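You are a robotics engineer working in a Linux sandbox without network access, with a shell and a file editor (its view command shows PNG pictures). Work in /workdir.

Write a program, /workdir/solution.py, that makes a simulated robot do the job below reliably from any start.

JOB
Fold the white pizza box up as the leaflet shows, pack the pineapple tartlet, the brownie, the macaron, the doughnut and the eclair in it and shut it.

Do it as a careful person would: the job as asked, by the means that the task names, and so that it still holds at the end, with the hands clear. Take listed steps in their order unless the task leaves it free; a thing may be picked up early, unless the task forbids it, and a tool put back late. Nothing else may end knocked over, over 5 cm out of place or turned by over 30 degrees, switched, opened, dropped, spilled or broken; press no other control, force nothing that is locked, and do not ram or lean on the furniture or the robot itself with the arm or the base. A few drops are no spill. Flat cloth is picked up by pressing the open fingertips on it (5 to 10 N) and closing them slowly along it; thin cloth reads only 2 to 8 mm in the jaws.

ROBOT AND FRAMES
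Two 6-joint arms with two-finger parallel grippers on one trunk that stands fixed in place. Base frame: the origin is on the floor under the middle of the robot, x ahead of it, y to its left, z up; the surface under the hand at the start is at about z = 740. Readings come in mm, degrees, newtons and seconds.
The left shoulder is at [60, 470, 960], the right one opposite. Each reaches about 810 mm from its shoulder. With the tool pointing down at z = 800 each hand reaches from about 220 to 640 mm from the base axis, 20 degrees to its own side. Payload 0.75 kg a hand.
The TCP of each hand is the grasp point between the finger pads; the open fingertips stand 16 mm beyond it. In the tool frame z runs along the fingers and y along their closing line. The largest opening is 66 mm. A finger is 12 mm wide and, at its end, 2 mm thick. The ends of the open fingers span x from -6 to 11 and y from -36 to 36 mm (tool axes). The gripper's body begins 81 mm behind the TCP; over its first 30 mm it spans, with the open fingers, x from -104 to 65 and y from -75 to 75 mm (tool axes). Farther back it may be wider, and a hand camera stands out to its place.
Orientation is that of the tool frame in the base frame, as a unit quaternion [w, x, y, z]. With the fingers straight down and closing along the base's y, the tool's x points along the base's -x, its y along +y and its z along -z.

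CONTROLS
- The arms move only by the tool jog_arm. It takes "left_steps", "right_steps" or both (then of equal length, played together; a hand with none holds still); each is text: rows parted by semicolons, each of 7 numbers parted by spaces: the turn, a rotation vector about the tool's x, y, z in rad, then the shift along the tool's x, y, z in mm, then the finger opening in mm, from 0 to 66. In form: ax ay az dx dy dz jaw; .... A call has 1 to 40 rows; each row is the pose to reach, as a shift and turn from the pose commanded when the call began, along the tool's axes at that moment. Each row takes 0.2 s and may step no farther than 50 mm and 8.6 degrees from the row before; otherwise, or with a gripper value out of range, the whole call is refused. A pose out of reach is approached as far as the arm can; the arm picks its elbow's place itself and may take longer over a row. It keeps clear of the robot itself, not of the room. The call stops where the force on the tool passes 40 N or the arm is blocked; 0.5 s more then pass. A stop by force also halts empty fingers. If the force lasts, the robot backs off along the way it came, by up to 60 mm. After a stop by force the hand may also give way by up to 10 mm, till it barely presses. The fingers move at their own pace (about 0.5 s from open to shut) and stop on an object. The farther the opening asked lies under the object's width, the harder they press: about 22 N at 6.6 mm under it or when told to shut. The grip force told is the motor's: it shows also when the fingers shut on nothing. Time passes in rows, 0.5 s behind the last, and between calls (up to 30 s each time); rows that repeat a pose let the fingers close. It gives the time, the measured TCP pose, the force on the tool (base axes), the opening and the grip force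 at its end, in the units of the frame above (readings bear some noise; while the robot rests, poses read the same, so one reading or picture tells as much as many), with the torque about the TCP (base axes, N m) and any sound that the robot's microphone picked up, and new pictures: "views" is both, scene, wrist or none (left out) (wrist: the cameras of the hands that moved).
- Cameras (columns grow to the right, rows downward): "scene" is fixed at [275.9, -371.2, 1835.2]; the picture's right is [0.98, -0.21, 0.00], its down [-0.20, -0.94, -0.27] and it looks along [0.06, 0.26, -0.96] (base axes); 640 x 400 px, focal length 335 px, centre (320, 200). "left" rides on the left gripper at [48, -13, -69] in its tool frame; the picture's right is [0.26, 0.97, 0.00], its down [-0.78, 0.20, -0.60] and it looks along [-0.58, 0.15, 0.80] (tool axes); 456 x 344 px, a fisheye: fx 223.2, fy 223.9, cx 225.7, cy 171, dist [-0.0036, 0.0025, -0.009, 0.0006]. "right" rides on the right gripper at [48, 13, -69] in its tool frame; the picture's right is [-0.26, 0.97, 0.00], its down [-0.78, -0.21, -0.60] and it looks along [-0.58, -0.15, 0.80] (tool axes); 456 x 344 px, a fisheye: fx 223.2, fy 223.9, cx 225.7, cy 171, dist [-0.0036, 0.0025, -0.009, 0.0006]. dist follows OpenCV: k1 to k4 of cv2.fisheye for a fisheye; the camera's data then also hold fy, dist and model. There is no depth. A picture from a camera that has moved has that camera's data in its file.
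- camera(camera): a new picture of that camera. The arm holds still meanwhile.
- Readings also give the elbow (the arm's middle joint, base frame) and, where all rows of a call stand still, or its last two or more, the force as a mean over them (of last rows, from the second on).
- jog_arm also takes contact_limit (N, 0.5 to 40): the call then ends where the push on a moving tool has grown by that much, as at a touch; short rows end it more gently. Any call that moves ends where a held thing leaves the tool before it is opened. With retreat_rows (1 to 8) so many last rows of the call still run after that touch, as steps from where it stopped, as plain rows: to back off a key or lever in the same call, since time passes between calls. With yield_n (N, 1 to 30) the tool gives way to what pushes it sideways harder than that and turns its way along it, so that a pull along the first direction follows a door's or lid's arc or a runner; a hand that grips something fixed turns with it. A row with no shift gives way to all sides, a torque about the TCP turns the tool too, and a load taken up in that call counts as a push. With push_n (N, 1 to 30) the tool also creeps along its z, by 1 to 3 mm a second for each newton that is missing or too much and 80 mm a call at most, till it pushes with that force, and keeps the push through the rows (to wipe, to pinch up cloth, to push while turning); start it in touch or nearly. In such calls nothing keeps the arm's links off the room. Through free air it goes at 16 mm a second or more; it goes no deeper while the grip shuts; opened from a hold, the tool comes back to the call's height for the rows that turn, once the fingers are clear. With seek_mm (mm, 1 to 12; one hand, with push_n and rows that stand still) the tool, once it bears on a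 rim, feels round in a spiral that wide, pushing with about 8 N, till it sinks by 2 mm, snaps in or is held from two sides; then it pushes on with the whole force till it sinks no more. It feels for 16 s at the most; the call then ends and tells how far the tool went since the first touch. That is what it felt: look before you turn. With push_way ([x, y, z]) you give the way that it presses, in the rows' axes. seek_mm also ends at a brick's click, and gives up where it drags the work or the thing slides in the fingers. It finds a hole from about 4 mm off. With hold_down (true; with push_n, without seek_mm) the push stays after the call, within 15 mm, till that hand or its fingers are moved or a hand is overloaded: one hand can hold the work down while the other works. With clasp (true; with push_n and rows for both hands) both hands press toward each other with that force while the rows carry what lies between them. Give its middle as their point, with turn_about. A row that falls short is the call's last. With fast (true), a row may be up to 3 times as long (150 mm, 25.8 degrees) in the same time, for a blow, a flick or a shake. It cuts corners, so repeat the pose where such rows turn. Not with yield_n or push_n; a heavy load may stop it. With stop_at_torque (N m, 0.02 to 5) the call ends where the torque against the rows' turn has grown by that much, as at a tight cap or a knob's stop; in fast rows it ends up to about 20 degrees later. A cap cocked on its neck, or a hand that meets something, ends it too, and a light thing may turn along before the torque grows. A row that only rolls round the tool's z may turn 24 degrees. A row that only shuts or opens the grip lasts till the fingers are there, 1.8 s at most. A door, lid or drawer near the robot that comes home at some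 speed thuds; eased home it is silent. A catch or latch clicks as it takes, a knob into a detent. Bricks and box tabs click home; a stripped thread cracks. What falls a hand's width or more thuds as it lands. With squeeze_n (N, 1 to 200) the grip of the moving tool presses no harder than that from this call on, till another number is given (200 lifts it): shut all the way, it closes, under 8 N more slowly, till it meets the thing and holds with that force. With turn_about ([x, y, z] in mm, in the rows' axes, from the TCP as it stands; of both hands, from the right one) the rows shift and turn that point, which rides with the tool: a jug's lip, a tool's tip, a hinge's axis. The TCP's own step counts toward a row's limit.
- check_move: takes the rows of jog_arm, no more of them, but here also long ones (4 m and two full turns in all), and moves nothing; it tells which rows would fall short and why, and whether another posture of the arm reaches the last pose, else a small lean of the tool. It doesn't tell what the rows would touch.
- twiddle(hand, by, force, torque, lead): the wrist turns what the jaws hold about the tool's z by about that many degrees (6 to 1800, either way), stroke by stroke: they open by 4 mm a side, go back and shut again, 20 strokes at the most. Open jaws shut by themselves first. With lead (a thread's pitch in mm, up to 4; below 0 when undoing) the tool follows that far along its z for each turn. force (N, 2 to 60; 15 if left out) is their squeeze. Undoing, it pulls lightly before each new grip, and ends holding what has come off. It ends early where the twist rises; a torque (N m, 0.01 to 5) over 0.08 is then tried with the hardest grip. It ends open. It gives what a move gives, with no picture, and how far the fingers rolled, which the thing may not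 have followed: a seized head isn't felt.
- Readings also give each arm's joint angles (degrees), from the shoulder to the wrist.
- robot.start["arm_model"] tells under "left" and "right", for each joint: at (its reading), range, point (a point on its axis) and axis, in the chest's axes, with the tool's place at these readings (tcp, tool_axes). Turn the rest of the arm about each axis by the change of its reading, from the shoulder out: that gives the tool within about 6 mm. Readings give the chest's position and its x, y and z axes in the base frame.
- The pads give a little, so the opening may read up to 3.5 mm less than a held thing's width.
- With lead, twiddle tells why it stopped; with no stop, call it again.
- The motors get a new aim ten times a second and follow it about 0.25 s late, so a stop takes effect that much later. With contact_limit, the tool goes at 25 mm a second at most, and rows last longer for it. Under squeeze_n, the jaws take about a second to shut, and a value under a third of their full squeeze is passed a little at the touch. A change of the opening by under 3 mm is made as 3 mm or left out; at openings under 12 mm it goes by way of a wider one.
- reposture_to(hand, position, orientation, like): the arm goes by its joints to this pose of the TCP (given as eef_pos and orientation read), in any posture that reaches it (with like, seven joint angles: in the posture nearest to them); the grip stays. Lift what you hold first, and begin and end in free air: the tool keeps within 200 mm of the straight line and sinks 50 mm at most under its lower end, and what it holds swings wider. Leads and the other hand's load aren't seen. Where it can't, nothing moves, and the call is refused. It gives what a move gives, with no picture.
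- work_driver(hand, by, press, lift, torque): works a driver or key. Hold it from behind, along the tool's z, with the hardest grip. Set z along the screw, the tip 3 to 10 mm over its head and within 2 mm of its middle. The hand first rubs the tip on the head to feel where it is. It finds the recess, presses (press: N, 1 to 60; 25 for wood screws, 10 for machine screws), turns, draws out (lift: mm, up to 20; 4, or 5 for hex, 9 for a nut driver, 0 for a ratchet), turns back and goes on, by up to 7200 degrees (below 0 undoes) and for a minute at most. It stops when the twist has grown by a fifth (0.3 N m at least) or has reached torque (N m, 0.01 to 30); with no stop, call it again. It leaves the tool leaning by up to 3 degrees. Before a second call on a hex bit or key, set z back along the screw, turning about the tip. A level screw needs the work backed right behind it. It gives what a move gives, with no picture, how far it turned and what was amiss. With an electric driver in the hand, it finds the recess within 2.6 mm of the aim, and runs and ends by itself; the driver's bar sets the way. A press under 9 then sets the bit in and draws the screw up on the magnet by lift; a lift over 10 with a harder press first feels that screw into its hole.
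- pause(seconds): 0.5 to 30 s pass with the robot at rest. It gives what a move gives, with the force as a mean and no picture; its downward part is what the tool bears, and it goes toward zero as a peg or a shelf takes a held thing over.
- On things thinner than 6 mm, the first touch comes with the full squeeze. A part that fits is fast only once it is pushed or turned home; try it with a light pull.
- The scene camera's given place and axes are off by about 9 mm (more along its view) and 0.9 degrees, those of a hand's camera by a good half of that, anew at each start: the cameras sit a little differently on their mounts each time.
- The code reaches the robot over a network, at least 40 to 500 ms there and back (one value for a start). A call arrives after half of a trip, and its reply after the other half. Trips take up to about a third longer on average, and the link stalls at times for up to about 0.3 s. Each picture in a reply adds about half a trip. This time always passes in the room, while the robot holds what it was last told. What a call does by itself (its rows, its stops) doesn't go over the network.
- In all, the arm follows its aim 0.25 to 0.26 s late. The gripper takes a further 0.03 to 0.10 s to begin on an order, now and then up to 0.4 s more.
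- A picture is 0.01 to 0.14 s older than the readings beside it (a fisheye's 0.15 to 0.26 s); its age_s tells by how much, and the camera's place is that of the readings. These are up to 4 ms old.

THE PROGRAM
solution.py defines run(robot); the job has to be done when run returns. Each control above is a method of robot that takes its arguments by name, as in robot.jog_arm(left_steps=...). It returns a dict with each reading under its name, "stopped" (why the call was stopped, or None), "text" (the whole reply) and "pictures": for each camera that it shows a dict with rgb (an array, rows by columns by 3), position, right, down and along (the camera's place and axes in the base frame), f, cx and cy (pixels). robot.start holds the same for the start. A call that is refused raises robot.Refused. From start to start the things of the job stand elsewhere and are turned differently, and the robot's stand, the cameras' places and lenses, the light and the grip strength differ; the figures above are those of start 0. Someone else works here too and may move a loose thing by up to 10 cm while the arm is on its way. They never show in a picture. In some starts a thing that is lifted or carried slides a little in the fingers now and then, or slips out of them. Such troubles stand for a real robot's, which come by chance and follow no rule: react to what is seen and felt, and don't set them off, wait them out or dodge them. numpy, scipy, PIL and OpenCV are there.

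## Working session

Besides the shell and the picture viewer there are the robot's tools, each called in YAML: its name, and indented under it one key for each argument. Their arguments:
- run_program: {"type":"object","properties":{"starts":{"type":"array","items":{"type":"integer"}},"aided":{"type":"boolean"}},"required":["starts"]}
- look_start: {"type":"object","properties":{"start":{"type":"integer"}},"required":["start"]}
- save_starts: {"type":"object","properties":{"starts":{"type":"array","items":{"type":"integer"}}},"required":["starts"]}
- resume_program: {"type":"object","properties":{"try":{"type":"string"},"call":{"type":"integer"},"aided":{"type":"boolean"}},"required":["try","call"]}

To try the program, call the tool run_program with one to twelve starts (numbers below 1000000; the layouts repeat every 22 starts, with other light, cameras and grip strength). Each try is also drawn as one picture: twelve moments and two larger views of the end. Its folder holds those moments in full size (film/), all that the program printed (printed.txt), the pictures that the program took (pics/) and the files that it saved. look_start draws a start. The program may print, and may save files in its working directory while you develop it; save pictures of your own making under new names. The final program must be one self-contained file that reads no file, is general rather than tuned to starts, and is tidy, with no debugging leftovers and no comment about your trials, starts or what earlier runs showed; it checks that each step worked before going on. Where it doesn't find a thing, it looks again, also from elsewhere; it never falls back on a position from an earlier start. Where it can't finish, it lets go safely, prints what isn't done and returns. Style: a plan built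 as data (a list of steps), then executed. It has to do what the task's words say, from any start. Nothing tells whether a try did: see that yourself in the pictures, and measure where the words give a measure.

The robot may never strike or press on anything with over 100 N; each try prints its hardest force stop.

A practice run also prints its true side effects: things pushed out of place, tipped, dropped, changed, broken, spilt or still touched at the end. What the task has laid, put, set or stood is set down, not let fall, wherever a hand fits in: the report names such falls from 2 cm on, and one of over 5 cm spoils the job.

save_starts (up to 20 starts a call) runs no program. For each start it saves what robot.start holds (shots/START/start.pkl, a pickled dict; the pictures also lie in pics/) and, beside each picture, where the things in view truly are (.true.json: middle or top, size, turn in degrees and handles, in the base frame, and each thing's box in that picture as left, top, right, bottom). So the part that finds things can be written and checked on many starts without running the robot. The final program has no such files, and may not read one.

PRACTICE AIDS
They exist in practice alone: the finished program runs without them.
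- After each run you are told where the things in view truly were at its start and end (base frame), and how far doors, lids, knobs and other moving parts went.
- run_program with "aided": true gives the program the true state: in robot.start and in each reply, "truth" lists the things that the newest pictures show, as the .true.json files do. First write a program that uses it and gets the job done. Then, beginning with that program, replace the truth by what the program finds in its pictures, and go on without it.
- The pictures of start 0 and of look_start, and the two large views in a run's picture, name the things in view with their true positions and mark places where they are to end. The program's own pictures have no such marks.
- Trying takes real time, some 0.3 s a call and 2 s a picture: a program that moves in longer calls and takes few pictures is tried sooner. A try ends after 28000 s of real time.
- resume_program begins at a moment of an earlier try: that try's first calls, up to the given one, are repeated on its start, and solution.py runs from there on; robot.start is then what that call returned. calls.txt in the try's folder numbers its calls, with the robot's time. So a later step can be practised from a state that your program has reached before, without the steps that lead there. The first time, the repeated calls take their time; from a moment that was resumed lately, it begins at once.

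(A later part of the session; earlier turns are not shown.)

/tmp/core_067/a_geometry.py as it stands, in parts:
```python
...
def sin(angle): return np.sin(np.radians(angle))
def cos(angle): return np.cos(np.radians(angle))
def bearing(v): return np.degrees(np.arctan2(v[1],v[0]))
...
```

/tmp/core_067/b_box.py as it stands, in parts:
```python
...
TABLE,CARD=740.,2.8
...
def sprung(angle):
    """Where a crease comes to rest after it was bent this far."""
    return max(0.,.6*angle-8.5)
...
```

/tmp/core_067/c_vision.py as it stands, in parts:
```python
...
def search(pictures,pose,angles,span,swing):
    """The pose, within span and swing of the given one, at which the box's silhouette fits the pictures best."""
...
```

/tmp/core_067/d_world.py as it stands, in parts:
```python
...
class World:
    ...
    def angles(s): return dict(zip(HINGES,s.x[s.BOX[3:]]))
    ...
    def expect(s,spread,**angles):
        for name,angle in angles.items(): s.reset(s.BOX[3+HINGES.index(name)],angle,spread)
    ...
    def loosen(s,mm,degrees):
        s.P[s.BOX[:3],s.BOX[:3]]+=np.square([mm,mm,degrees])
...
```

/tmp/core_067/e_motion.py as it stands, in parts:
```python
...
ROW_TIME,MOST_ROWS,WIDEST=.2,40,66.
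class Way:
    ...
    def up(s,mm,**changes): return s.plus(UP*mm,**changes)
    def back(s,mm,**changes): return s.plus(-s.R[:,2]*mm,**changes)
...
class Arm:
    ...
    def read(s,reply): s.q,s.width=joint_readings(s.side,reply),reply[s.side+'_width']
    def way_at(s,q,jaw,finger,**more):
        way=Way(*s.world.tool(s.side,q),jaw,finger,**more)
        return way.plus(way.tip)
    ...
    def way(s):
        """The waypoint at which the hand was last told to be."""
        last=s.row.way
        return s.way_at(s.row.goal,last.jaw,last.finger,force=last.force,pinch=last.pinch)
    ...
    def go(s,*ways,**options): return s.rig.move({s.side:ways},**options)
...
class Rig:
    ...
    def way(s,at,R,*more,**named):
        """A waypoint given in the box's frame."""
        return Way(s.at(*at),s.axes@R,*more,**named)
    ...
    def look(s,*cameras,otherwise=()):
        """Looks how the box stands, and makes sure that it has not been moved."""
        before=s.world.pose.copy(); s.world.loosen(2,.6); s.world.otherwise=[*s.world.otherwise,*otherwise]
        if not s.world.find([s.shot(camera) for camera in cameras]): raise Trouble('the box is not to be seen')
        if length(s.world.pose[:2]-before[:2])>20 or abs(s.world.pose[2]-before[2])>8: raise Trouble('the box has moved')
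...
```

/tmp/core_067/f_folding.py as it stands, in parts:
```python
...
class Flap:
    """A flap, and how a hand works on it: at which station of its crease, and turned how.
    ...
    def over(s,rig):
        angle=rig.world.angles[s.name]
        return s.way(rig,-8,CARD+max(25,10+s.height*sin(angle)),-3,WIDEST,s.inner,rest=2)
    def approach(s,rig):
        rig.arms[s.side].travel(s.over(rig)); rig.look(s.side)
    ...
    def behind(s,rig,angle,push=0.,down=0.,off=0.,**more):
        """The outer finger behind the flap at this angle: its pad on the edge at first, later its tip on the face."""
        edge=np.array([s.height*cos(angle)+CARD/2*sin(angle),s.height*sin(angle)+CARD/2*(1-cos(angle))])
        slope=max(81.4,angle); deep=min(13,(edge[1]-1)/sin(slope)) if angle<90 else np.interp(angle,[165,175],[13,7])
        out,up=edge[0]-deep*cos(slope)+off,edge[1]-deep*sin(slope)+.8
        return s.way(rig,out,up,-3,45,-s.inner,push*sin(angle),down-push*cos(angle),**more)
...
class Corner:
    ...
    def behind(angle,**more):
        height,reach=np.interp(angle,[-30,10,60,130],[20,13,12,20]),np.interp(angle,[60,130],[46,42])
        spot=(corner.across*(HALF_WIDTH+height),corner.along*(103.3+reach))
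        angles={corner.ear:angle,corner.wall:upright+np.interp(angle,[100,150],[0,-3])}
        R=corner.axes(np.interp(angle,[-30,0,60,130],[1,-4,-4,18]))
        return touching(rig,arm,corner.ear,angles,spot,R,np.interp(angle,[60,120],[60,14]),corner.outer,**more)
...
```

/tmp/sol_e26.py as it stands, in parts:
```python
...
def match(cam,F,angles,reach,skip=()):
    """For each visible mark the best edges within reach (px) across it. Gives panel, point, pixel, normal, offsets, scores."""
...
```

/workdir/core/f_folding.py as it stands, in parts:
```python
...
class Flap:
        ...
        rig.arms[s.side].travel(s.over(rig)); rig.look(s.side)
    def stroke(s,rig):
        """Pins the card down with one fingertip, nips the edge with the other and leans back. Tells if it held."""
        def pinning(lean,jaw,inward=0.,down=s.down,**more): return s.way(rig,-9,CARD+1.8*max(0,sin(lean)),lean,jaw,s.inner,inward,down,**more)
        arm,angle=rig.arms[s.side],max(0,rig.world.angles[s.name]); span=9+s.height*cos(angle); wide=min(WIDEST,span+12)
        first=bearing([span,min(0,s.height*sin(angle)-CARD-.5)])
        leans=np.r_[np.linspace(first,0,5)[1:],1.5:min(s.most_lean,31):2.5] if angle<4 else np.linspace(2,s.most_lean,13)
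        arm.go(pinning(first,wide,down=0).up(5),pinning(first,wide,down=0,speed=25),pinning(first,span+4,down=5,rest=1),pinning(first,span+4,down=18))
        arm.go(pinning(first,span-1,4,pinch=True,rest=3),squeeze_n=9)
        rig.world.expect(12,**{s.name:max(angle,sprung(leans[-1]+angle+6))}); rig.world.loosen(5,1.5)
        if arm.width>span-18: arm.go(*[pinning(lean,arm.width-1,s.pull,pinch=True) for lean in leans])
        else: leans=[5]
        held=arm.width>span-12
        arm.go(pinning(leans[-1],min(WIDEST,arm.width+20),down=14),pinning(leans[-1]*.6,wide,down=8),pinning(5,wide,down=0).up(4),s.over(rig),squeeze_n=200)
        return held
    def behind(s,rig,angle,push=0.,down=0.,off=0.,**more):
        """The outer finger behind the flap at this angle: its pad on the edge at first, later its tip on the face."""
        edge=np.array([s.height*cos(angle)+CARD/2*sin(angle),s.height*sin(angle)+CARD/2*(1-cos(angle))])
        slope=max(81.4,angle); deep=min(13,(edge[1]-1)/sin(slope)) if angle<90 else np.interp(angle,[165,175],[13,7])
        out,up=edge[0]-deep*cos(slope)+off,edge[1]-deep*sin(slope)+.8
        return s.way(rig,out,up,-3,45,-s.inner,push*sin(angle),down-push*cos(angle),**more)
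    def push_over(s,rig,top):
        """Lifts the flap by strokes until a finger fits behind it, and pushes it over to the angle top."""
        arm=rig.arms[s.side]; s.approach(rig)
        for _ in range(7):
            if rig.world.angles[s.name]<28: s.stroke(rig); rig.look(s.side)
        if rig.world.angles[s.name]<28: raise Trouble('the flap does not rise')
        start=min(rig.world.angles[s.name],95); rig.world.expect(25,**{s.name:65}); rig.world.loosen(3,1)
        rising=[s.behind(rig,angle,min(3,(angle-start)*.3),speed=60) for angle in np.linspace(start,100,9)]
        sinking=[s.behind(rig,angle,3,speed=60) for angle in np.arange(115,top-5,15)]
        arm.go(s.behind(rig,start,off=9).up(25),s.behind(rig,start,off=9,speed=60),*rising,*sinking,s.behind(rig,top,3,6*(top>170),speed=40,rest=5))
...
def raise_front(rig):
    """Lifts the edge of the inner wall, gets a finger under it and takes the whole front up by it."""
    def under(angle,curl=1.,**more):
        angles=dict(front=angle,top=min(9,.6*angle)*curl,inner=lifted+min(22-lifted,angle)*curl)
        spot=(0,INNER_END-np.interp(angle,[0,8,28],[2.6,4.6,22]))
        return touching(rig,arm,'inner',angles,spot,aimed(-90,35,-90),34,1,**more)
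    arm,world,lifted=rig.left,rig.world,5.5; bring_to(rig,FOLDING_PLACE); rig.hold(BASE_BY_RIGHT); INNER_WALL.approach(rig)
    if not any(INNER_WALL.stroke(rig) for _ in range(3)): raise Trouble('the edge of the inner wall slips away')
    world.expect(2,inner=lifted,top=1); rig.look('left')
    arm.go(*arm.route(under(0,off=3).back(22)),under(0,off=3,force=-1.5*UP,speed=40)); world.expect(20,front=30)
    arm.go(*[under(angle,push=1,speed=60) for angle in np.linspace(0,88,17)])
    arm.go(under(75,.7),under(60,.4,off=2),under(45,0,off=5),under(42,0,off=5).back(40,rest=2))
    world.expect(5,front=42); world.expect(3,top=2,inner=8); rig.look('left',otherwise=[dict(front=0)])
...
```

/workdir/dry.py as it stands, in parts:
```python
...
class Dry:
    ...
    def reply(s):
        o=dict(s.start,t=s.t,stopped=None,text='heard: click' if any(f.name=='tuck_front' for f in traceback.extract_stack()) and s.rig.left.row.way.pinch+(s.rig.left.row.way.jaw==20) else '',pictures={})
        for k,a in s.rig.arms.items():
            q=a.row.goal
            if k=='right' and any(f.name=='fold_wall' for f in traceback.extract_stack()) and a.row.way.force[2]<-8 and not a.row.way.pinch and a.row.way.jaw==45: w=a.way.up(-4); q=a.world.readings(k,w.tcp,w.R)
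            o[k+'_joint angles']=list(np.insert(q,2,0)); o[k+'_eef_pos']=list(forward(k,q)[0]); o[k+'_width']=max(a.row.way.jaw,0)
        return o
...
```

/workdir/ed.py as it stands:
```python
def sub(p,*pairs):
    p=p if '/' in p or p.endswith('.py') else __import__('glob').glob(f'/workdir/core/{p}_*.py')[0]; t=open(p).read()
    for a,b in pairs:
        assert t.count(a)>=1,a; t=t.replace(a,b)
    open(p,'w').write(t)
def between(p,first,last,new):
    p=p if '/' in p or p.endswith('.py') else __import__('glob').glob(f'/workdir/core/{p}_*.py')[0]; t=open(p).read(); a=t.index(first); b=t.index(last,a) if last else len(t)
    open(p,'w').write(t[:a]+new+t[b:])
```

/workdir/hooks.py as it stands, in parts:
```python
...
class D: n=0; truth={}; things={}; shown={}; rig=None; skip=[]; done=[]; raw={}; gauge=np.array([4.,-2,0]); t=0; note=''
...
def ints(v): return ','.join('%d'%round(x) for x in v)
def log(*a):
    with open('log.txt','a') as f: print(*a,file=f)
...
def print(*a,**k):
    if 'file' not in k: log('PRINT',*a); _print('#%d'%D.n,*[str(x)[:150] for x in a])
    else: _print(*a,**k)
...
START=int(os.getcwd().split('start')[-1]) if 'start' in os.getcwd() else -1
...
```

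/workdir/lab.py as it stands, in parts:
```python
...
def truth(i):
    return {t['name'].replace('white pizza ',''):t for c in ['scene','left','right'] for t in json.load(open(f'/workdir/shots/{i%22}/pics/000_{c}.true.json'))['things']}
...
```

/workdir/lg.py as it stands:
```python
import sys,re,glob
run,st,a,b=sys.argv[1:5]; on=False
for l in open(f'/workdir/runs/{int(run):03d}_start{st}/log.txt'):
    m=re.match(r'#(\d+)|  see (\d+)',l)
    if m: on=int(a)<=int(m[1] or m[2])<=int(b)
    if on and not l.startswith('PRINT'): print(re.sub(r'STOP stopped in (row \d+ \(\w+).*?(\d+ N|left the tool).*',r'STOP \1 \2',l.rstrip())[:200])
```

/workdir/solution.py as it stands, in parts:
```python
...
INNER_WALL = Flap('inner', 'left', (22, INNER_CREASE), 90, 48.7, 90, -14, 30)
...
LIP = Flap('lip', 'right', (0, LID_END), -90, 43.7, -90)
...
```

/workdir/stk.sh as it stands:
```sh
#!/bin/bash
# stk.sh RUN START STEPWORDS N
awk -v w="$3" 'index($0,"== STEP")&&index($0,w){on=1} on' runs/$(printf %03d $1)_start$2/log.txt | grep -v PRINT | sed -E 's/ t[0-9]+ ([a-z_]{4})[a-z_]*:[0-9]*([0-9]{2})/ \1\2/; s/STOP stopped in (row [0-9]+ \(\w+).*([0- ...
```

resume_program:
  try: "068_start26"
  call: 212
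  aided: true

```text
start 26: the program ran to its end; ended at 552 s after 21 calls; force stops 0; side effects: sweets box back is still touched; picture: runs/071_start26/film.png
truly, at the start (base frame, mm): white pizza box middle [383.0, -135.0, 741.0], turned 151.0 degrees; pineapple tartlet middle [483.0, 260.0, 756.0], turned 17.0 degrees; white pizza box inside top [382.0, -137.0, 743.0], turned 151.0 degrees; brownie middle [386.0, 230.0, 755.0], turned 29.0 degrees; macaron middle [465.0, 339.0, 756.0], turned 17.0 degrees; doughnut middle [434.0, 412.0, 754.0], turned 17.0 degrees; eclair middle [351.0, 348.0, 755.0], turned 25.0 degrees; white pizza box right front ear middle [336.0, 42.0, 741.0], turned to 0.0 degrees (shut 90.0, open 0.0); white pizza box front wall middle [447.0, -20.0, 741.0], turned to -0.0 degrees (shut 90.0, open 0.0); white pizza box right side middle [272.0, -73.0, 741.0], turned to 0.0 degrees (shut 90.0, open 0.0); white pizza box wall top middle [461.0, 5.0, 741.0], turned to -0.0 degrees (shut 90.0, open 0.0); white pizza box inner wall middle [475.0, 30.0, 741.0], turned to 0.0 degrees (shut 90.0, open 0.0); baking tray middle [413.0, 320.0, 746.0], turned 17.0 degrees; white pizza box left front ear middle [558.0, -82.0, 741.0], turned to -0.0 degrees (shut 90.0, open 0.0); white pizza box left side middle [494.0, -197.0, 741.0], turned to 0.0 degrees (shut 90.0, open 0.0); white pizza box right back ear middle [208.0, -189.0, 741.0], turned to 0.0 degrees (shut 90.0, open 0.0)
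truly, at the end (base frame, mm): white pizza box middle [419.0, 13.0, 741.0], turned 177.0 degrees; pineapple tartlet middle [483.0, 260.0, 756.0], turned 17.0 degrees; white pizza box inside top [419.0, 11.0, 743.0], turned 177.0 degrees; brownie middle [386.0, 230.0, 755.0], turned 29.0 degrees; macaron middle [465.0, 339.0, 756.0], turned 17.0 degrees; doughnut middle [434.0, 412.0, 754.0], turned 17.0 degrees; eclair middle [351.0, 348.0, 755.0], turned 25.0 degrees; white pizza box back wall middle [413.0, -120.0, 741.0], turned to 0.1 degrees (shut 90.0, open 0.0); white pizza box left lid wing middle [524.0, -255.0, 744.0], turned to 6.7 degrees (shut 90.0, open 0.0); white pizza box left back ear middle [487.0, -93.0, 767.0], turned to 91.2 degrees (shut 90.0, open 0.0); white pizza box right back ear middle [342.0, -88.0, 766.0], turned to 89.0 degrees (shut 90.0, open 0.0); white pizza box lid middle [407.0, -246.0, 741.0], turned to -0.0 degrees (shut 90.0, open 0.0); white pizza box left side middle [521.0, 8.0, 767.0], turned to 89.8 degrees (shut 90.0, open 0.0); white pizza box right side middle [318.0, 17.0, 767.0], turned to 91.4 degrees (shut 90.0, open 0.0); white pizza box lid flap middle [401.0, -369.0, 742.0], turned to 0.4 degrees (shut 90.0, open 0.0); white pizza box right lid wing middle [311.0, -245.0, 762.0], turned to 94.3 degrees (shut 90.0, open 0.0)
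truly, parts that move: white pizza box right front ear turns from 90 (shut) to 0 (open) degrees: 0 at the start, 0 to 0 on the way, 0 at the end; white pizza box front wall turns from 90 (shut) to 0 (open) degrees: -0 at the start, -0 to -0 on the way, -0 at the end; white pizza box right side turns from 90 (shut) to 0 (open) degrees: 0 at the start, 0 to 91.4 on the way, 91.4 at the end; white pizza box wall top turns from 90 (shut) to 0 (open) degrees: -0 at the start, -0 to -0 on the way, -0 at the end; white pizza box inner wall turns from 90 (shut) to 0 (open) degrees: 0 at the start, 0 to 98.3 on the way, 98.3 at the end; white pizza box left front ear turns from 90 (shut) to 0 (open) degrees: -0 at the start, -0 to -0 on the way, -0 at the end; white pizza box left side turns from 90 (shut) to 0 (open) degrees: 0 at the start, 0 to 89.8 on the way, 89.8 at the end; white pizza box right back ear turns from 90 (shut) to 0 (open) degrees: 0 at the start, 0 to 89.1 on the way, 89 at the end
end t552 cpu2 12 steps
```

```bash
cd /workdir && ./stk.sh 71 26 "far wing" 100 | grep -v "see "
```

```text
== STEP fold the far wing of the lid at call 212
#213 appr43 |r 91,-294,26 off 2,1,-2 w63/66 F 3,2,3
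TRY dip 0 squeeze 6.5 5 23
#215 fold33 |r 88,-294,1 off 0,1,-2 w56/57 F 8,2,18
#216 fold33 |r 89,-294,1 off 1,1,-2 w52/52 F 19,6,24
   grip 6.3
#217 fold33 |r 88,-295,3 off 0,0,-1 w18/51 F 1,2,4 P415,14,0
   lean 29.0 grip 0.0 0.1
#218 fold33 |r 90,-295,29 off 1,0,1 w64/66 F -15,-5,3
TRY dip 2 squeeze 9 5 23
#220 fold33 |r 90,-295,3 off 2,0,0 w56/57 F 10,4,23 P415,14,1
#221 fold33 |r 96,-295,1 off 8,0,-1 w48/52 F 25,7,19
   grip 6.9
#222 fold33 |r 87,-300,1 off -1,-5,-1 w46/46 F 21,4,6 P417,13,-1
   lean -2.7881671874986758 grip 7.0 1.1
#223 fold33 |r 87,-300,2 off -1,-5,-1 w46/46 F 18,2,8 wingF=4
   lean 0.0 grip 7.2 3.9
#224 fold33 |r 87,-300,2 off -1,-5,-1 w46/46 F 20,3,9 wingF=8
   lean 4.0 grip 7.0 8.3
#225 fold33 |r 86,-300,2 off -2,-5,-1 w46/46 F 20,4,8 wingF=14
   lean 9.0 grip 6.0 13.5
#226 fold33 |r 86,-299,2 off -2,-4,-2 w30/46 F 2,-1,14 wingF=0
   lean 14.0 grip 0.6 0.1
#227 fold33 |r 89,-296,28 off 0,-1,0 w65/66 F -13,-4,2
TRY dip 4 squeeze 9 5 23
#229 fold33 |r 90,-295,5 off 2,0,2 w56/57 F -6,-3,20
#230 fold33 |r 98,-296,3 off 10,-1,0 w48/52 F 15,3,21
   grip 6.1
#231 fold33 |r 90,-298,3 off 2,-3,-1 w11/46 F 1,-2,4 P419,12,-3 wingF=7
   lean 29.0 grip 0.0 6.7
#232 fold33 |r 90,-295,28 off 1,0,0 w64/66 F -13,-5,2 P419,13,-3
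```

```bash
cd /workdir && cat > inject.py <<'EOF'
def stroke(s,rig,dip=0.,squeeze=9,pull=5,down=23,tilt=0):
    s.tilt=tilt
    def pinning(lean,jaw,inward=0.,down=down,**more): return s.way(rig,-9,CARD+1.8*max(0,sin(lean)),lean,jaw,s.inner,inward,down,**more)
    arm,angle=rig.arms[s.side],0; span=9+s.height*cos(angle); wide=min(WIDEST,span+12)
    first=bearing([span,min(0,s.height*sin(angle)-CARD-.5)])-dip
    leans=[-2,0,2,4,6,8,9,10,11,12,13]; log('TRY dip',dip,'squeeze',squeeze,pull,down,tilt)
    arm.go(pinning(first,wide,down=0).up(5),pinning(first,wide,down=0,speed=25),pinning(first,span+4,down=5,rest=1),pinning(first,span+4,down=18))
    arm.go(pinning(first,span-1,4,pinch=True,rest=3),squeeze_n=squeeze)
    w=arm.width; out=[]
    for lean in leans:
        arm.go(pinning(lean,w-1,pull,pinch=True)); a,b=(arm.way_at(arm.q,arm.width,k).at for k in (s.inner,-s.inner))
        th=D.truth.get('wingF'); out.append(f"{th}:{b[2]-a[2]+2.8-43.8*sin(th):.1f}/{arm.width:.1f}/{rig.reply['right_finger_force']:.0f}")
        if arm.width<w-8 or th>15: break
    log('RES',*out)
    arm.go(pinning(lean,min(WIDEST,arm.width+20),down=14),pinning(lean*.6,wide,down=8),pinning(5,wide,down=0).up(4),s.over(rig),squeeze_n=200)
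    rig.world.expect(2,**{s.name:0}); rig.world.loosen(5,1.5); rig.look(s.side); log('RES rest',D.truth['wingF'])
def push_over(s,rig,top):
    s.approach(rig)
    for a in TRIES: stroke(s,rig,*a)
    raise SystemExit
Flap.push_over=push_over
TRIES=[(0,9,5,23),(0,15,5,23),(0,9,-3,23),(0,9,5,14),(0,9,5,23,12),(0,9,5,23,-12),(0,9,13,23)]
EOF
python build.py dev resume=068_start26:212
```

```text
1990 lines; long: []
```

resume_program:
  try: "068_start26"
  call: 212
  aided: true

```text
start 26: the program ran to its end; ended at 628 s after 83 calls; force stops 0; side effects: sweets box back is still touched; picture: runs/072_start26/film.png
truly, at the start (base frame, mm): white pizza box middle [383.0, -135.0, 741.0], turned 151.0 degrees; pineapple tartlet middle [483.0, 260.0, 756.0], turned 17.0 degrees; white pizza box inside top [382.0, -137.0, 743.0], turned 151.0 degrees; brownie middle [386.0, 230.0, 755.0], turned 29.0 degrees; macaron middle [465.0, 339.0, 756.0], turned 17.0 degrees; doughnut middle [434.0, 412.0, 754.0], turned 17.0 degrees; eclair middle [351.0, 348.0, 755.0], turned 25.0 degrees; white pizza box right front ear middle [336.0, 42.0, 741.0], turned to 0.0 degrees (shut 90.0, open 0.0); white pizza box front wall middle [447.0, -20.0, 741.0], turned to -0.0 degrees (shut 90.0, open 0.0); white pizza box right side middle [272.0, -73.0, 741.0], turned to 0.0 degrees (shut 90.0, open 0.0); white pizza box wall top middle [461.0, 5.0, 741.0], turned to -0.0 degrees (shut 90.0, open 0.0); white pizza box inner wall middle [475.0, 30.0, 741.0], turned to 0.0 degrees (shut 90.0, open 0.0); baking tray middle [413.0, 320.0, 746.0], turned 17.0 degrees; white pizza box left front ear middle [558.0, -82.0, 741.0], turned to -0.0 degrees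 (shut 90.0, open 0.0); white pizza box left side middle [494.0, -197.0, 741.0], turned to 0.0 degrees (shut 90.0, open 0.0); white pizza box right back ear middle [208.0, -189.0, 741.0], turned to 0.0 degrees (shut 90.0, open 0.0)
truly, at the end (base frame, mm): white pizza box middle [424.0, 10.0, 741.0], turned 174.0 degrees; pineapple tartlet middle [483.0, 260.0, 756.0], turned 17.0 degrees; white pizza box inside top [424.0, 9.0, 743.0], turned 174.0 degrees; brownie middle [386.0, 230.0, 755.0], turned 29.0 degrees; macaron middle [465.0, 339.0, 756.0], turned 17.0 degrees; doughnut middle [434.0, 412.0, 754.0], turned 17.0 degrees; eclair middle [351.0, 348.0, 755.0], turned 25.0 degrees; white pizza box back wall middle [409.0, -121.0, 741.0], turned to 0.1 degrees (shut 90.0, open 0.0); white pizza box left lid wing middle [511.0, -264.0, 742.0], turned to 0.2 degrees (shut 90.0, open 0.0); white pizza box right back ear middle [341.0, -85.0, 766.0], turned to 88.9 degrees (shut 90.0, open 0.0); white pizza box left back ear middle [485.0, -100.0, 767.0], turned to 91.1 degrees (shut 90.0, open 0.0); white pizza box lid middle [395.0, -247.0, 741.0], turned to -0.0 degrees (shut 90.0, open 0.0); white pizza box right side middle [324.0, 22.0, 767.0], turned to 91.3 degrees (shut 90.0, open 0.0); white pizza box left side middle [525.0, -1.0, 767.0], turned to 89.7 degrees (shut 90.0, open 0.0); white pizza box lid flap middle [381.0, -369.0, 742.0], turned to 0.4 degrees (shut 90.0, open 0.0); white pizza box right lid wing middle [300.0, -240.0, 762.0], turned to 94.2 degrees (shut 90.0, open 0.0)
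truly, parts that move: white pizza box right front ear turns from 90 (shut) to 0 (open) degrees: 0 at the start, 0 to 0 on the way, 0 at the end; white pizza box front wall turns from 90 (shut) to 0 (open) degrees: -0 at the start, -0 to -0 on the way, -0 at the end; white pizza box right side turns from 90 (shut) to 0 (open) degrees: 0 at the start, 0 to 91.4 on the way, 91.3 at the end; white pizza box wall top turns from 90 (shut) to 0 (open) degrees: -0 at the start, -0 to -0 on the way, -0 at the end; white pizza box inner wall turns from 90 (shut) to 0 (open) degrees: 0 at the start, 0 to 98.3 on the way, 98.3 at the end; white pizza box left front ear turns from 90 (shut) to 0 (open) degrees: -0 at the start, -0 to -0 on the way, -0 at the end; white pizza box left side turns from 90 (shut) to 0 (open) degrees: 0 at the start, 0 to 89.8 on the way, 89.7 at the end; white pizza box right back ear turns from 90 (shut) to 0 (open) degrees: 0 at the start, 0 to 89.1 on the way, 88.9 at the end
end t628 cpu3 12 steps
```

```bash
cd /workdir && grep -E "TRY|RES|PRINT" runs/072_start26/log.txt
```

```text
TRY dip 0 squeeze 9 5 23 0
RES 1.7:-0.2/50.4/8 3.9:-0.2/50.4/8 6.1:-0.2/50.4/8 8.5:-0.3/50.2/7 10.9:-0.2/50.2/7 13.0:-0.2/49.9/6 13.4:0.5/49.9/6 0.1:7.8/32.6/2
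RES rest 0.2
TRY dip 0 squeeze 15 5 23 0
RES 2.3:-0.0/42.0/11 4.2:-0.3/37.6/13
RES rest 0.4
TRY dip 0 squeeze 9 -3 23 0
RES 2.3:-0.4/49.7/9 4.7:-0.4/49.7/8 6.6:-0.5/49.7/8 9.2:-0.5/49.5/7 11.3:-0.5/49.5/7 12.6:0.2/49.5/8 0.1:7.7/33.7/2
RES rest 0.1
TRY dip 0 squeeze 9 5 14 0
RES 1.6:-0.1/50.8/6 4.1:-0.2/50.6/6 6.4:-0.2/50.2/8 8.2:-0.2/50.2/8 10.6:-0.2/49.9/8 13.1:0.0/49.9/7 13.1:0.5/49.9/7 0.1:7.5/29.9/1
RES rest 0.2
TRY dip 0 squeeze 9 5 23 12
RES 1.9:-0.0/49.7/6 4.1:-0.1/49.5/6 6.3:-0.1/49.5/6 8.6:-0.2/49.5/5 10.9:-0.2/49.5/5 13.3:-0.2/49.3/9 14.1:-0.2/49.1/9 15.0:-0.0/49.1/9 0.1:7.8/28.4/1
RES rest 0.1
TRY dip 0 squeeze 9 5 23 -12
RES 1.4:0.2/51.0/6 3.9:0.1/50.8/6 6.0:0.2/50.8/6 8.2:0.2/50.8/6 10.5:0.2/50.2/8 12.7:0.2/49.9/8 13.8:0.1/49.9/7 14.7:0.3/49.9/7 0.1:8.8/34.8/1
RES rest 0.2
TRY dip 0 squeeze 9 13 23 0
RES 1.6:-0.2/50.2/9 3.8:-0.3/49.9/9 6.2:-0.4/49.9/8 8.3:-0.3/49.7/8 10.4:-0.2/49.7/8 12.7:-0.3/49.5/7 14.0:-0.2/49.5/7 14.9:0.0/49.5/7 14.8:0.6/49.5/7 0.1:8.6/31.5/0
RES rest 0.2
```

```bash
cd /workdir && cat > inject.py <<'EOF'
def stroke(s,rig,squeeze=9,pull=5,down=23):
    def pinning(lean,jaw,inward=0.,down=23,**more): return s.way(rig,-9,CARD+1.8*max(0,sin(lean)),lean,jaw,s.inner,inward,down,**more)
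    arm,angle=rig.arms[s.side],0; span=9+s.height*cos(angle); wide=min(WIDEST,span+12)
    first=bearing([span,min(0,s.height*sin(angle)-CARD-.5)])
    leans=[4,7,9,11,13,15,18]; log('TRY squeeze',squeeze,pull,down)
    arm.go(pinning(first,wide,down=0).up(5),pinning(first,wide,down=0,speed=25),pinning(first,span+4,down=5,rest=1),pinning(first,span+4,down=18))
    arm.go(pinning(first,span-1,4,pinch=True,rest=3),squeeze_n=9)
    w=arm.width; out=[]
    arm.go(pinning(-1,w-1,pull,pinch=True),pinning(2,w-1,pull,down,pinch=True))
    for lean in leans:
        arm.go(pinning(lean,w-1,pull,down,pinch=True),squeeze_n=squeeze); a,b=(arm.way_at(arm.q,arm.width,k).at for k in (s.inner,-s.inner))
        th=D.truth.get('wingF'); out.append(f"{th}:{b[2]-a[2]+2.8-43.8*sin(th):.1f}/{arm.width:.1f}/{rig.reply['right_finger_force']:.0f}/{ints(rig.reply['right_ft_force'])}")
        if arm.width<w-12: break
    log('RES',*out)
    arm.go(pinning(lean,min(WIDEST,arm.width+20),down=14),pinning(lean*.6,wide,down=8),pinning(5,wide,down=0).up(4),s.over(rig),squeeze_n=200)
    rig.world.expect(2,**{s.name:0}); rig.world.loosen(5,1.5); rig.look(s.side); log('RES rest',D.truth['wingF'])
    if D.truth['wingF']>2: raise SystemExit
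def push_over(s,rig,top):
    s.approach(rig)
    for a in TRIES: stroke(s,rig,*a)
    raise SystemExit
Flap.push_over=push_over
TRIES=[(12,5,23),(12,5,35),(15,5,35),(19,5,40)]
EOF
python build.py dev resume=068_start26:212; python - <<'EOF'
import re,glob,numpy as np,collections
M=collections.defaultdict(list)
for f in glob.glob('/workdir/runs/06[68]_start*/log.txt'):
    step=''
    for l in open(f):
        if l.startswith('== STEP'): step=l[8:].split(' at call')[0]
        m=re.match(r'#\d+ t\d+ (\w+):(\d+)',l)
        if m:
            for F in re.findall(r'F (-?\d+),(-?\d+),(-?\d+)',l):
                F=np.array(F,int); M[step[:28],m[1]].append((np.linalg.norm(F),tuple(F)))
for k,v in M.items():
    v.sort()
    if v[-1][0]>30: print(k,len(v),[(int(a),*map(int,b)) for a,b in v[-3:]])
EOF
grep -h STOP runs/06[68]_start*/log.txt | cut -c1-170 | grep -v "left the tool"
```

```text
1990 lines; long: []
('fold up the far side wall', 'stroke') 152 [(36, 20, 7, 30), (37, 25, 11, 25), (37, 27, 13, 23)]
('fold up the near side wall', 'stroke') 180 [(32, -16, -8, 27), (33, -15, -10, 28), (33, -15, -11, 28)]
('fold up the front wall', 'stroke') 68 [(28, -6, 20, 20), (30, -10, 15, 24), (31, -10, 22, 20)]
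('fold the near wing of the li', 'stroke') 156 [(34, -2, 5, 34), (34, 0, 7, 34), (35, -20, -8, 28)]
('fold the far wing of the lid', 'stroke') 292 [(34, 19, 5, 28), (34, 18, 4, 29), (34, 21, 6, 27)]
('fold the lip of the lid', 'stroke') 100 [(33, -8, -16, 28), (35, -12, -15, 30), (36, -16, -17, 28)]
#53 t136 stroke:1268 |r -97,-65,3 off -4,-5,-25 w55/66 F -9,-4,13 P413,-83,-1 STOP stopped in row 2 (left hand): the force on the tool passed its limit at 40 N (the readi
```

resume_program:
  try: "068_start26"
  call: 212
  aided: true

```text
start 26: the program ran to its end; ended at 562 s after 32 calls; force stops 0; side effects: sweets box back is still touched; picture: runs/073_start26/film.png
truly, at the start (base frame, mm): white pizza box middle [383.0, -135.0, 741.0], turned 151.0 degrees; pineapple tartlet middle [483.0, 260.0, 756.0], turned 17.0 degrees; white pizza box inside top [382.0, -137.0, 743.0], turned 151.0 degrees; brownie middle [386.0, 230.0, 755.0], turned 29.0 degrees; macaron middle [465.0, 339.0, 756.0], turned 17.0 degrees; doughnut middle [434.0, 412.0, 754.0], turned 17.0 degrees; eclair middle [351.0, 348.0, 755.0], turned 25.0 degrees; white pizza box right front ear middle [336.0, 42.0, 741.0], turned to 0.0 degrees (shut 90.0, open 0.0); white pizza box front wall middle [447.0, -20.0, 741.0], turned to -0.0 degrees (shut 90.0, open 0.0); white pizza box right side middle [272.0, -73.0, 741.0], turned to 0.0 degrees (shut 90.0, open 0.0); white pizza box wall top middle [461.0, 5.0, 741.0], turned to -0.0 degrees (shut 90.0, open 0.0); white pizza box inner wall middle [475.0, 30.0, 741.0], turned to 0.0 degrees (shut 90.0, open 0.0); baking tray middle [413.0, 320.0, 746.0], turned 17.0 degrees; white pizza box left front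 ear middle [558.0, -82.0, 741.0], turned to -0.0 degrees (shut 90.0, open 0.0); white pizza box left side middle [494.0, -197.0, 741.0], turned to 0.0 degrees (shut 90.0, open 0.0); white pizza box right back ear middle [208.0, -189.0, 741.0], turned to 0.0 degrees (shut 90.0, open 0.0)
truly, at the end (base frame, mm): white pizza box middle [418.0, 12.0, 741.0], turned 178.0 degrees; pineapple tartlet middle [483.0, 260.0, 756.0], turned 17.0 degrees; white pizza box inside top [418.0, 11.0, 743.0], turned 178.0 degrees; brownie middle [386.0, 230.0, 755.0], turned 29.0 degrees; macaron middle [465.0, 339.0, 756.0], turned 17.0 degrees; doughnut middle [434.0, 412.0, 754.0], turned 17.0 degrees; eclair middle [351.0, 348.0, 755.0], turned 25.0 degrees; white pizza box back wall middle [413.0, -120.0, 741.0], turned to 0.1 degrees (shut 90.0, open 0.0); white pizza box left lid wing middle [525.0, -255.0, 742.0], turned to 2.8 degrees (shut 90.0, open 0.0); white pizza box left back ear middle [487.0, -93.0, 767.0], turned to 91.2 degrees (shut 90.0, open 0.0); white pizza box right back ear middle [342.0, -88.0, 766.0], turned to 89.0 degrees (shut 90.0, open 0.0); white pizza box lid middle [408.0, -247.0, 741.0], turned to -0.0 degrees (shut 90.0, open 0.0); white pizza box left side middle [519.0, 9.0, 767.0], turned to 89.8 degrees (shut 90.0, open 0.0); white pizza box right side middle [317.0, 16.0, 767.0], turned to 91.3 degrees (shut 90.0, open 0.0); white pizza box lid flap middle [404.0, -369.0, 742.0], turned to 0.3 degrees (shut 90.0, open 0.0); white pizza box right lid wing middle [313.0, -247.0, 762.0], turned to 94.4 degrees (shut 90.0, open 0.0)
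truly, parts that move: white pizza box right front ear turns from 90 (shut) to 0 (open) degrees: 0 at the start, 0 to 0 on the way, 0 at the end; white pizza box front wall turns from 90 (shut) to 0 (open) degrees: -0 at the start, -0 to -0 on the way, -0 at the end; white pizza box right side turns from 90 (shut) to 0 (open) degrees: 0 at the start, 0 to 91.4 on the way, 91.3 at the end; white pizza box wall top turns from 90 (shut) to 0 (open) degrees: -0 at the start, -0 to -0 on the way, -0 at the end; white pizza box inner wall turns from 90 (shut) to 0 (open) degrees: 0 at the start, 0 to 98.3 on the way, 98.3 at the end; white pizza box left front ear turns from 90 (shut) to 0 (open) degrees: -0 at the start, -0 to -0 on the way, -0 at the end; white pizza box left side turns from 90 (shut) to 0 (open) degrees: 0 at the start, 0 to 89.8 on the way, 89.8 at the end; white pizza box right back ear turns from 90 (shut) to 0 (open) degrees: 0 at the start, 0 to 89.1 on the way, 89 at the end
end t561 cpu1 12 steps
```

```bash
cd /workdir && grep -E "TRY|RES|PRINT" runs/073_start26/log.txt
```

```text
TRY squeeze 12 5 23
RES 8.6:-0.3/50.2/10/20,5,8 12.0:-0.3/49.9/10/17,4,7 13.5:0.3/49.7/10/14,2,8 0.1:8.2/31.9/1/3,2,15
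RES rest 0.2
TRY squeeze 12 5 35
RES 8.4:-0.3/50.6/10/20,5,16 12.7:-0.3/50.6/10/21,5,16 14.4:-0.1/50.4/10/13,3,17 0.1:11.2/46.2/0/14,4,20 0.2:9.0/30.8/0/2,2,23
RES rest 0.3
TRY squeeze 15 5 35
RES 8.6:-0.3/49.5/13/21,4,15 12.2:-0.4/49.3/15/16,4,16 14.0:-0.3/49.1/16/20,5,18 16.0:-0.0/48.8/15/20,4,18 18.2:0.2/48.6/14/20,5,18 2.7:4.8/17.2/4/-7,-1,25
RES rest 2.8
```

```bash
cd /workdir
cat > /tmp/strokes.py <<'EOF'
import re,glob,sys
for f in sorted(glob.glob(f'/workdir/runs/{sys.argv[1]}_start*/log.txt')):
    out=[];L=open(f).read().split('== STEP ')
    for blk in L:
        rows=[l for l in blk.splitlines() if re.match(r'#\d+ t\d+ stroke:',l)]
        if not rows: continue
        name={'fold up the far':'sideF','fold up the nea':'sideN','fold up the fro':'inner','fold the near w':'wingN','fold the far wi':'wingF','fold the lip of':'lip'}[blk[:15]]
        s=''
        for l in rows:
            w=re.search(r'w(\d+)/(\d+)',l); a=re.search(name+r'=(-?\d+)',l)
            if w[2]=='66': s+=(a[1] if a else '.')+' '
        out.append(f'{name}:{s}')
    print(f.split('/')[-2][4:],'|'.join(out))
EOF
python /tmp/strokes.py "06[68]"; python lg.py 68 28 44 54
```

```text
start0 sideF:12 30 |sideN:. 11 27 40 |inner:4 |wingN:13 31 |wingF:14 30 |lip:11 30 
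start1 sideF:12 31 |sideN:13 30 |inner:-2 |wingN:12 30 |wingF:13 30 |lip:15 33 
start15 sideF:11 31 |sideN:13 29 |inner:0 |wingN:13 30 |wingF:. 25 37 |lip:11 31 
start16 sideF:12 33 |sideN:14 29 |inner:4 |wingN:12 30 |wingF:. 17 34 |lip:12 31 
start17 sideF:12 30 |sideN:13 29 |inner:5 |wingN:13 31 |wingF:. 15 30 |lip:14 33 
start18 sideF:. 24 37 |sideN:14 29 |inner:3 |wingN:12 30 |wingF:. . . 15 30 |lip:. 28 50 
start19 sideF:12 31 |sideN:13 30 |inner:3 |wingN:11 31 |wingF:. 28 |lip:13 30 
start20 sideF:12 30 |sideN:14 29 |inner:4 |wingN:13 30 |wingF:. 15 30 |lip:13 32 
start21 sideF:. 27 41 |sideN:. 26 38 |inner:4 |wingN:12 29 |wingF:. . 15 30 |lip:12 31 
start6 sideF:12 29 |sideN:12 28 39 |inner:3 |wingN:13 29 |wingF:14 29 |lip:11 30 
start8 sideF:2 14 33 |sideN:11 28 |inner:4 |wingN:. 25 39 |wingF:. 26 |lip:13 32 
start9 sideF:12 31 |sideN:12 28 |inner:2 |wingN:12 30 |wingF:13 30 |lip:11 31 
start22 sideF:. 28 |sideN:13 28 |inner:4 |wingN:. 15 24 28 |wingF:. . . . . . . |wingF:14 30 
start26 sideF:. 14 29 |sideN:. . . 12 28 |inner:4 |wingN:12 29 |wingF:. . . . . . . |wingF:. . . . . . . |wingF:. . . . . . . 
start28 sideF:12 30 |sideN:. |sideN:13 29 |inner:4 |wingN:14 32 |wingF:. 15 32 
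start32 sideF:. 27 |sideN:. . 12 28 |inner:4 |wingN:. 28 |wingF:. . . 25 37 
start33 sideF:12 32 |sideN:. 12 28 |inner:3 |wingN:. . 13 31 |wingF:13 30 
#44 t108 fold_wall:1314 |r 68,-62,15 off -2,-2,-8 w46/45 F 16,6,14 sideF=159 frontEarF=-71 backEarF=-71
#45 t114 fold_wall:1321 |r 95,-61,81 off -1,-1,3 w66/66 F -4,-2,-7 P407,-88,-2 sideF=82 frontEarF=-36 backEarF=-34
  see 47 l+r 88 0.82 m69 [403.3 -87.8  -2.1] err [-3.7  0.2 -0.1] 0.1s
== STEP fold up the near side wall at call 47
#48 t124 approach:1243 |r -95,-58,28 off -2,2,0 w66/66 F 2,3,6
  see 49 r 77 0.81 m58 [405.2 -89.1  -2.4] err [-1.8 -1.1 -0.4] 0.0s
#50 t128 stroke:1258 |r -94,-61,3 off -1,-1,0 w66/64 F -1,2,26
#51 t130 stroke:1260 |r -95,-61,3 off -2,-1,0 w65/59 F -14,-7,23
#52 t135 stroke:1264 |r -104,-68,4 off -11,-8,0 w26/64 F -7,-4,4
#53 t136 stroke:1268 |r -97,-65,3 off -4,-5,-25 w55/66 F -9,-4,13 P413,-83,-1 STOP row 2 (left 40 N
#54 t138 release:1064 |l 1,82,8 off 0,-2,4 w0/0 F -3,3,-6 P414,-82,-1
```

```bash
cd /workdir && python - <<'EOF'
from ed import *
between('f',"    def stroke(s,rig):","    def behind(s,rig,angle",'''    def stroke(s,rig,effort=0):
        """Pins the card down with one fingertip, nips the edge with the other and leans back. Tells if it held.

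        A flat flap rises by friction alone, so with effort (0 to 2) the hand pins and nips it harder.
        """
        def pinning(lean,jaw,inward=0.,down=s.down,**more): return s.way(rig,-9,CARD+1.8*max(0,sin(lean)),lean,jaw,s.inner,inward,down,**more)
        def leaning(leans): return [pinning(lean,arm.width-1,s.pull-effort,s.down+7*effort*min(1,(lean-first)/6),pinch=True) for lean in leans]
        arm,angle=rig.arms[s.side],max(0,rig.world.angles[s.name]); span=9+s.height*cos(angle); wide=min(WIDEST,span+12)
        first,last,effort=(bearing([span,-CARD-.5]),min(s.most_lean,31),effort) if angle<8 else (0,s.most_lean,0)
        arm.go(pinning(first,wide,down=0).up(5),pinning(first,wide,down=0,speed=25),pinning(first,span+4,down=5,rest=1),pinning(first,span+4,down=18))
        arm.go(pinning(first,span-1,4,pinch=True,rest=3),squeeze_n=9)
        rig.world.expect(12,**{s.name:max(angle,sprung(last+angle+6))}); rig.world.loosen(5,1.5)
        if arm.width>span-18:
            arm.go(*leaning(first+np.array([.4,.8,1.4,2.2,3.6,6])))
            arm.go(*leaning(np.linspace(first+6,last,12)),squeeze_n=9+4*effort)
        else: last=5
        held=arm.width>span-12
        arm.go(pinning(last,min(WIDEST,arm.width+20),down=14),pinning(last*.6,wide,down=8),pinning(5,wide,down=0).up(4),s.over(rig),squeeze_n=200)
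        return held
''')
sub('f',("""        arm=rig.arms[s.side]; s.approach(rig)
        for _ in range(7):
            if rig.world.angles[s.name]<28: s.stroke(rig); rig.look(s.side)
""","""        arm,slips=rig.arms[s.side],0; s.approach(rig)
        for _ in range(7):
            if rig.world.angles[s.name]<28: slips+=not s.stroke(rig,min(slips,2)); rig.look(s.side)
"""),("if not any(INNER_WALL.stroke(rig) for _ in range(3))","if not any(INNER_WALL.stroke(rig,effort) for effort in (0,0,1,2))"))
EOF
: > inject.py; python build.py dev resume=068_start26:212 "stop=lift the lid" fails=1
```

```text
1997 lines; long: []
```

resume_program:
  try: "068_start26"
  call: 212
  aided: true

```text
start 26: the program ran to its end; ended at 565 s after 30 calls; force stops 1, the hardest at 40 N; side effects: none; picture: runs/074_start26/film.png
truly, at the start (base frame, mm): white pizza box middle [383.0, -135.0, 741.0], turned 151.0 degrees; pineapple tartlet middle [483.0, 260.0, 756.0], turned 17.0 degrees; white pizza box inside top [382.0, -137.0, 743.0], turned 151.0 degrees; brownie middle [386.0, 230.0, 755.0], turned 29.0 degrees; macaron middle [465.0, 339.0, 756.0], turned 17.0 degrees; doughnut middle [434.0, 412.0, 754.0], turned 17.0 degrees; eclair middle [351.0, 348.0, 755.0], turned 25.0 degrees; white pizza box right front ear middle [336.0, 42.0, 741.0], turned to 0.0 degrees (shut 90.0, open 0.0); white pizza box front wall middle [447.0, -20.0, 741.0], turned to -0.0 degrees (shut 90.0, open 0.0); white pizza box right side middle [272.0, -73.0, 741.0], turned to 0.0 degrees (shut 90.0, open 0.0); white pizza box wall top middle [461.0, 5.0, 741.0], turned to -0.0 degrees (shut 90.0, open 0.0); white pizza box inner wall middle [475.0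, 30.0, 741.0], turned to 0.0 degrees (shut 90.0, open 0.0); baking tray middle [413.0, 320.0, 746.0], turned 17.0 degrees; white pizza box left front ear middle [558.0, -82.0, 741.0], turned to -0.0 degrees (shut 90.0, open 0.0); white pizza box left side middle [494.0, -197.0, 741.0], turned to 0.0 degrees (shut 90.0, open 0.0); white pizza box right back ear middle [208.0, -189.0, 741.0], turned to 0.0 degrees (shut 90.0, open 0.0)
truly, at the end (base frame, mm): white pizza box middle [418.0, 13.0, 741.0], turned 177.0 degrees; pineapple tartlet middle [483.0, 260.0, 756.0], turned 17.0 degrees; white pizza box inside top [418.0, 11.0, 743.0], turned 177.0 degrees; brownie middle [386.0, 230.0, 755.0], turned 29.0 degrees; macaron middle [465.0, 339.0, 756.0], turned 17.0 degrees; doughnut middle [434.0, 412.0, 754.0], turned 17.0 degrees; eclair middle [351.0, 348.0, 755.0], turned 25.0 degrees; white pizza box lid middle [407.0, -246.0, 741.0], turned to -0.0 degrees (shut 90.0, open 0.0); white pizza box wall top middle [423.0, 116.0, 793.0], turned to 80.9 degrees (shut 90.0, open 0.0); white pizza box right lid wing middle [311.0, -246.0, 762.0], turned to 94.3 degrees (shut 90.0, open 0.0); white pizza box front wall middle [423.0, 119.0, 767.0], turned to 89.5 degrees (shut 90.0, open 0.0); white pizza box inner wall middle [423.0, 112.0, 769.0], turned to 98.2 degrees (shut 90.0, open 0.0); baking tray middle [413.0, 320.0, 746.0], turned 17.0 degrees; white pizza box lid flap middle [401.0, -369.0, 742.0], turned to 0.3 degrees (shut 90.0, open 0.0); white pizza box left lid wing middle [524.0, -255.0, 744.0], turned to 6.6 degrees (shut 90.0, open 0.0); white pizza box back wall middle [412.0, -120.0, 741.0], turned to 0.0 degrees (shut 90.0, open 0.0)
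truly, parts that move: white pizza box right front ear turns from 90 (shut) to 0 (open) degrees: 0 at the start, 0 to 0 on the way, 0 at the end; white pizza box front wall turns from 90 (shut) to 0 (open) degrees: -0 at the start, -0 to 89.5 on the way, 89.5 at the end; white pizza box right side turns from 90 (shut) to 0 (open) degrees: 0 at the start, 0 to 91.4 on the way, 91.4 at the end; white pizza box wall top turns from 90 (shut) to 0 (open) degrees: -0 at the start, -0 to 80.9 on the way, 80.9 at the end; white pizza box inner wall turns from 90 (shut) to 0 (open) degrees: 0 at the start, 0 to 98.3 on the way, 98.2 at the end; white pizza box left front ear turns from 90 (shut) to 0 (open) degrees: -0 at the start, -0 to -0 on the way, -0 at the end; white pizza box left side turns from 90 (shut) to 0 (open) degrees: 0 at the start, 0 to 89.8 on the way, 89.8 at the end; white pizza box right back ear turns from 90 (shut) to 0 (open) degrees: 0 at the start, 0 to 89.1 on the way, 89 at the end
#230 Trouble with "fold the far wing of the lid": stopped in row 10 (left hand): the force on the tool passed its limit at 40 N (the readings are from afte
end t565 cpu2 12 steps
```

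```bash
cd /workdir && ./stk.sh 74 26 "far wing" 100 | cut -c1-110
```

```text
== STEP fold the far wing of the lid at call 212
#213 appr43 |r 91,-294,26 off 2,1,-2 w63/66 F 2,1,3
  see 214 r 64 0.70 m40 [414.3  12.9   0.9] err [ 0.3 -2.1 -0.1] 0.1s
#215 stro64 |r 88,-294,1 off 0,1,-2 w57/57 F 9,3,18
#216 stro66 |r 90,-294,1 off 2,1,-2 w50/52 F 10,2,24
#217 stro70 |r 85,-297,2 off -3,-2,-1 w50/49 F 21,5,8 P415,14,0 wingF=7
#218 stro71 |r 88,-296,3 off 0,-1,-1 w12/48 F 2,2,5 wingF=0
#219 stro75 |r 89,-295,28 off 0,0,0 w65/66 F -14,-5,2 P416,14,0
  see 220 r 65 0.72 m42 [415.4  12.   -0.4] err [-0.6 -2.  -0.4] 0.1s
#221 stro64 |r 88,-295,1 off 0,0,-1 w56/57 F 4,1,20
#222 stro66 |r 89,-295,1 off 1,0,-2 w50/52 F 16,4,23 P415,14,0
#223 stro70 |r 86,-297,1 off -2,-2,-1 w50/49 F 20,6,12 P416,13,-1 wingF=7
#224 stro71 |r 91,-297,3 off 3,-2,-1 w0/49 F 2,2,5 wingF=0
#225 stro75 |r 89,-295,28 off 0,0,0 w65/66 F -15,-4,3
  see 226 r 66 0.68 m38 [416.2  11.4  -1.1] err [ 0.2 -1.6 -0.1] 0.3s
#227 stro64 |r 88,-295,1 off 0,0,-1 w56/57 F 5,2,19
#228 stro66 |r 90,-295,1 off 2,0,-2 w52/52 F 14,3,24
#229 stro70 |r 87,-297,2 off -1,-2,-1 w50/50 F 22,7,16 P417,13,-1 wingF=7
#230 stro71 |r 94,-298,8 off 6,-3,5 w28/49 F -10,-4,3 P418,13,-3 STOP row 10 (left 40 N
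#231 rele64 |l 5,-124,10 off 4,0,7 w0/0 F 3,-1,-6
#232 let_01 |l -1,-93,62 off 2,-1,7 w0/0 F 12,-16,-5
#233 let_01 |r 93,-297,67 off 3,1,2 w14/14 F 11,4,-5
#234 park76 |l -23,216,139 off 3,0,4 w66/66 F 12,-8,-2
#235 sync42
#236 park76 |l -25,214,136 off 0,-1,1 w66/66 F 3,-2,4
#237 park76 |r 7,-279,135 off 3,0,0 w66/66 F 0,0,-8
#238 sync42
#239 park76 |r 3,-279,135 off -1,0,0 w66/66 F 2,1,5
  see 242 l+r+s 411 0.76 m289 [420.1  12.4  -3.3] err [ 2.1 -0.6 -0.3] top=86~2(81) inner=91~2(98) 0.3s
== FAILED fold the far wing of the lid
```

```bash
cd /workdir && cat > inject.py <<'EOF'
def stroke(s,rig,squeeze=9,pull=5,down=23,again=0,v=None):
    if v: s.station=(s.station[0],v); s.approach(rig)
    def pinning(lean,jaw,inward=0.,down=down,**more): return s.way(rig,-9,CARD+1.8*max(0,sin(lean)),lean,jaw,s.inner,inward,down,**more)
    arm,angle=rig.arms[s.side],0; span=9+s.height*cos(angle); wide=min(WIDEST,span+12)
    first=bearing([span,min(0,s.height*sin(angle)-CARD-.5)])
    leans=[-2,0,2,4,6,8,9,10,11]; log('TRY',s.name,'squeeze',squeeze,pull,down,again,v)
    arm.go(pinning(first,wide,down=0).up(5),pinning(first,wide,down=0,speed=25),pinning(first,span+4,down=5,rest=1),pinning(first,span+4,down=18))
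    arm.go(pinning(first,span-1,4,pinch=True,rest=5),squeeze_n=squeeze)
    w=arm.width; out=[]
    if again: arm.go(pinning(first+1,w-1,pull,pinch=True,rest=4),pinning(first-again,w-1,pull,pinch=True,rest=1),pinning(first,w-1,pull,pinch=True))
    for lean in leans:
        arm.go(pinning(lean,w-1,pull,down,pinch=True)); a,b=(arm.way_at(arm.q,arm.width,k).at for k in (s.inner,-s.inner))
        th=D.truth.get(s.name); out.append(f"{th}:{b[2]-a[2]+2.8-43.8*sin(th):.1f}/{arm.width:.1f}/{rig.reply['right_finger_force']:.0f}")
        if arm.width<w-12: break
    log('RES',*out)
    arm.go(pinning(lean,min(WIDEST,arm.width+20),down=14),pinning(lean*.6,wide,down=8),pinning(5,wide,down=0).up(4),s.over(rig),squeeze_n=200)
    rig.world.expect(2,**{s.name:0}); rig.world.loosen(5,1.5); rig.look(s.side); log('RES rest',D.truth[s.name])
def push_over(s,rig,top):
    s.approach(rig)
    for a in [(3,5,23),(5,5,23),(3,-4,23),(3,5,23,1.2)]: stroke(s,rig,*a)
    LIP.approach(rig)
    for a in [(3,8,18),(5,8,18)]: stroke(LIP,rig,*a)
    raise SystemExit
Flap.push_over=push_over
EOF
python build.py dev resume=068_start26:212
```

```text
1997 lines; long: []
```

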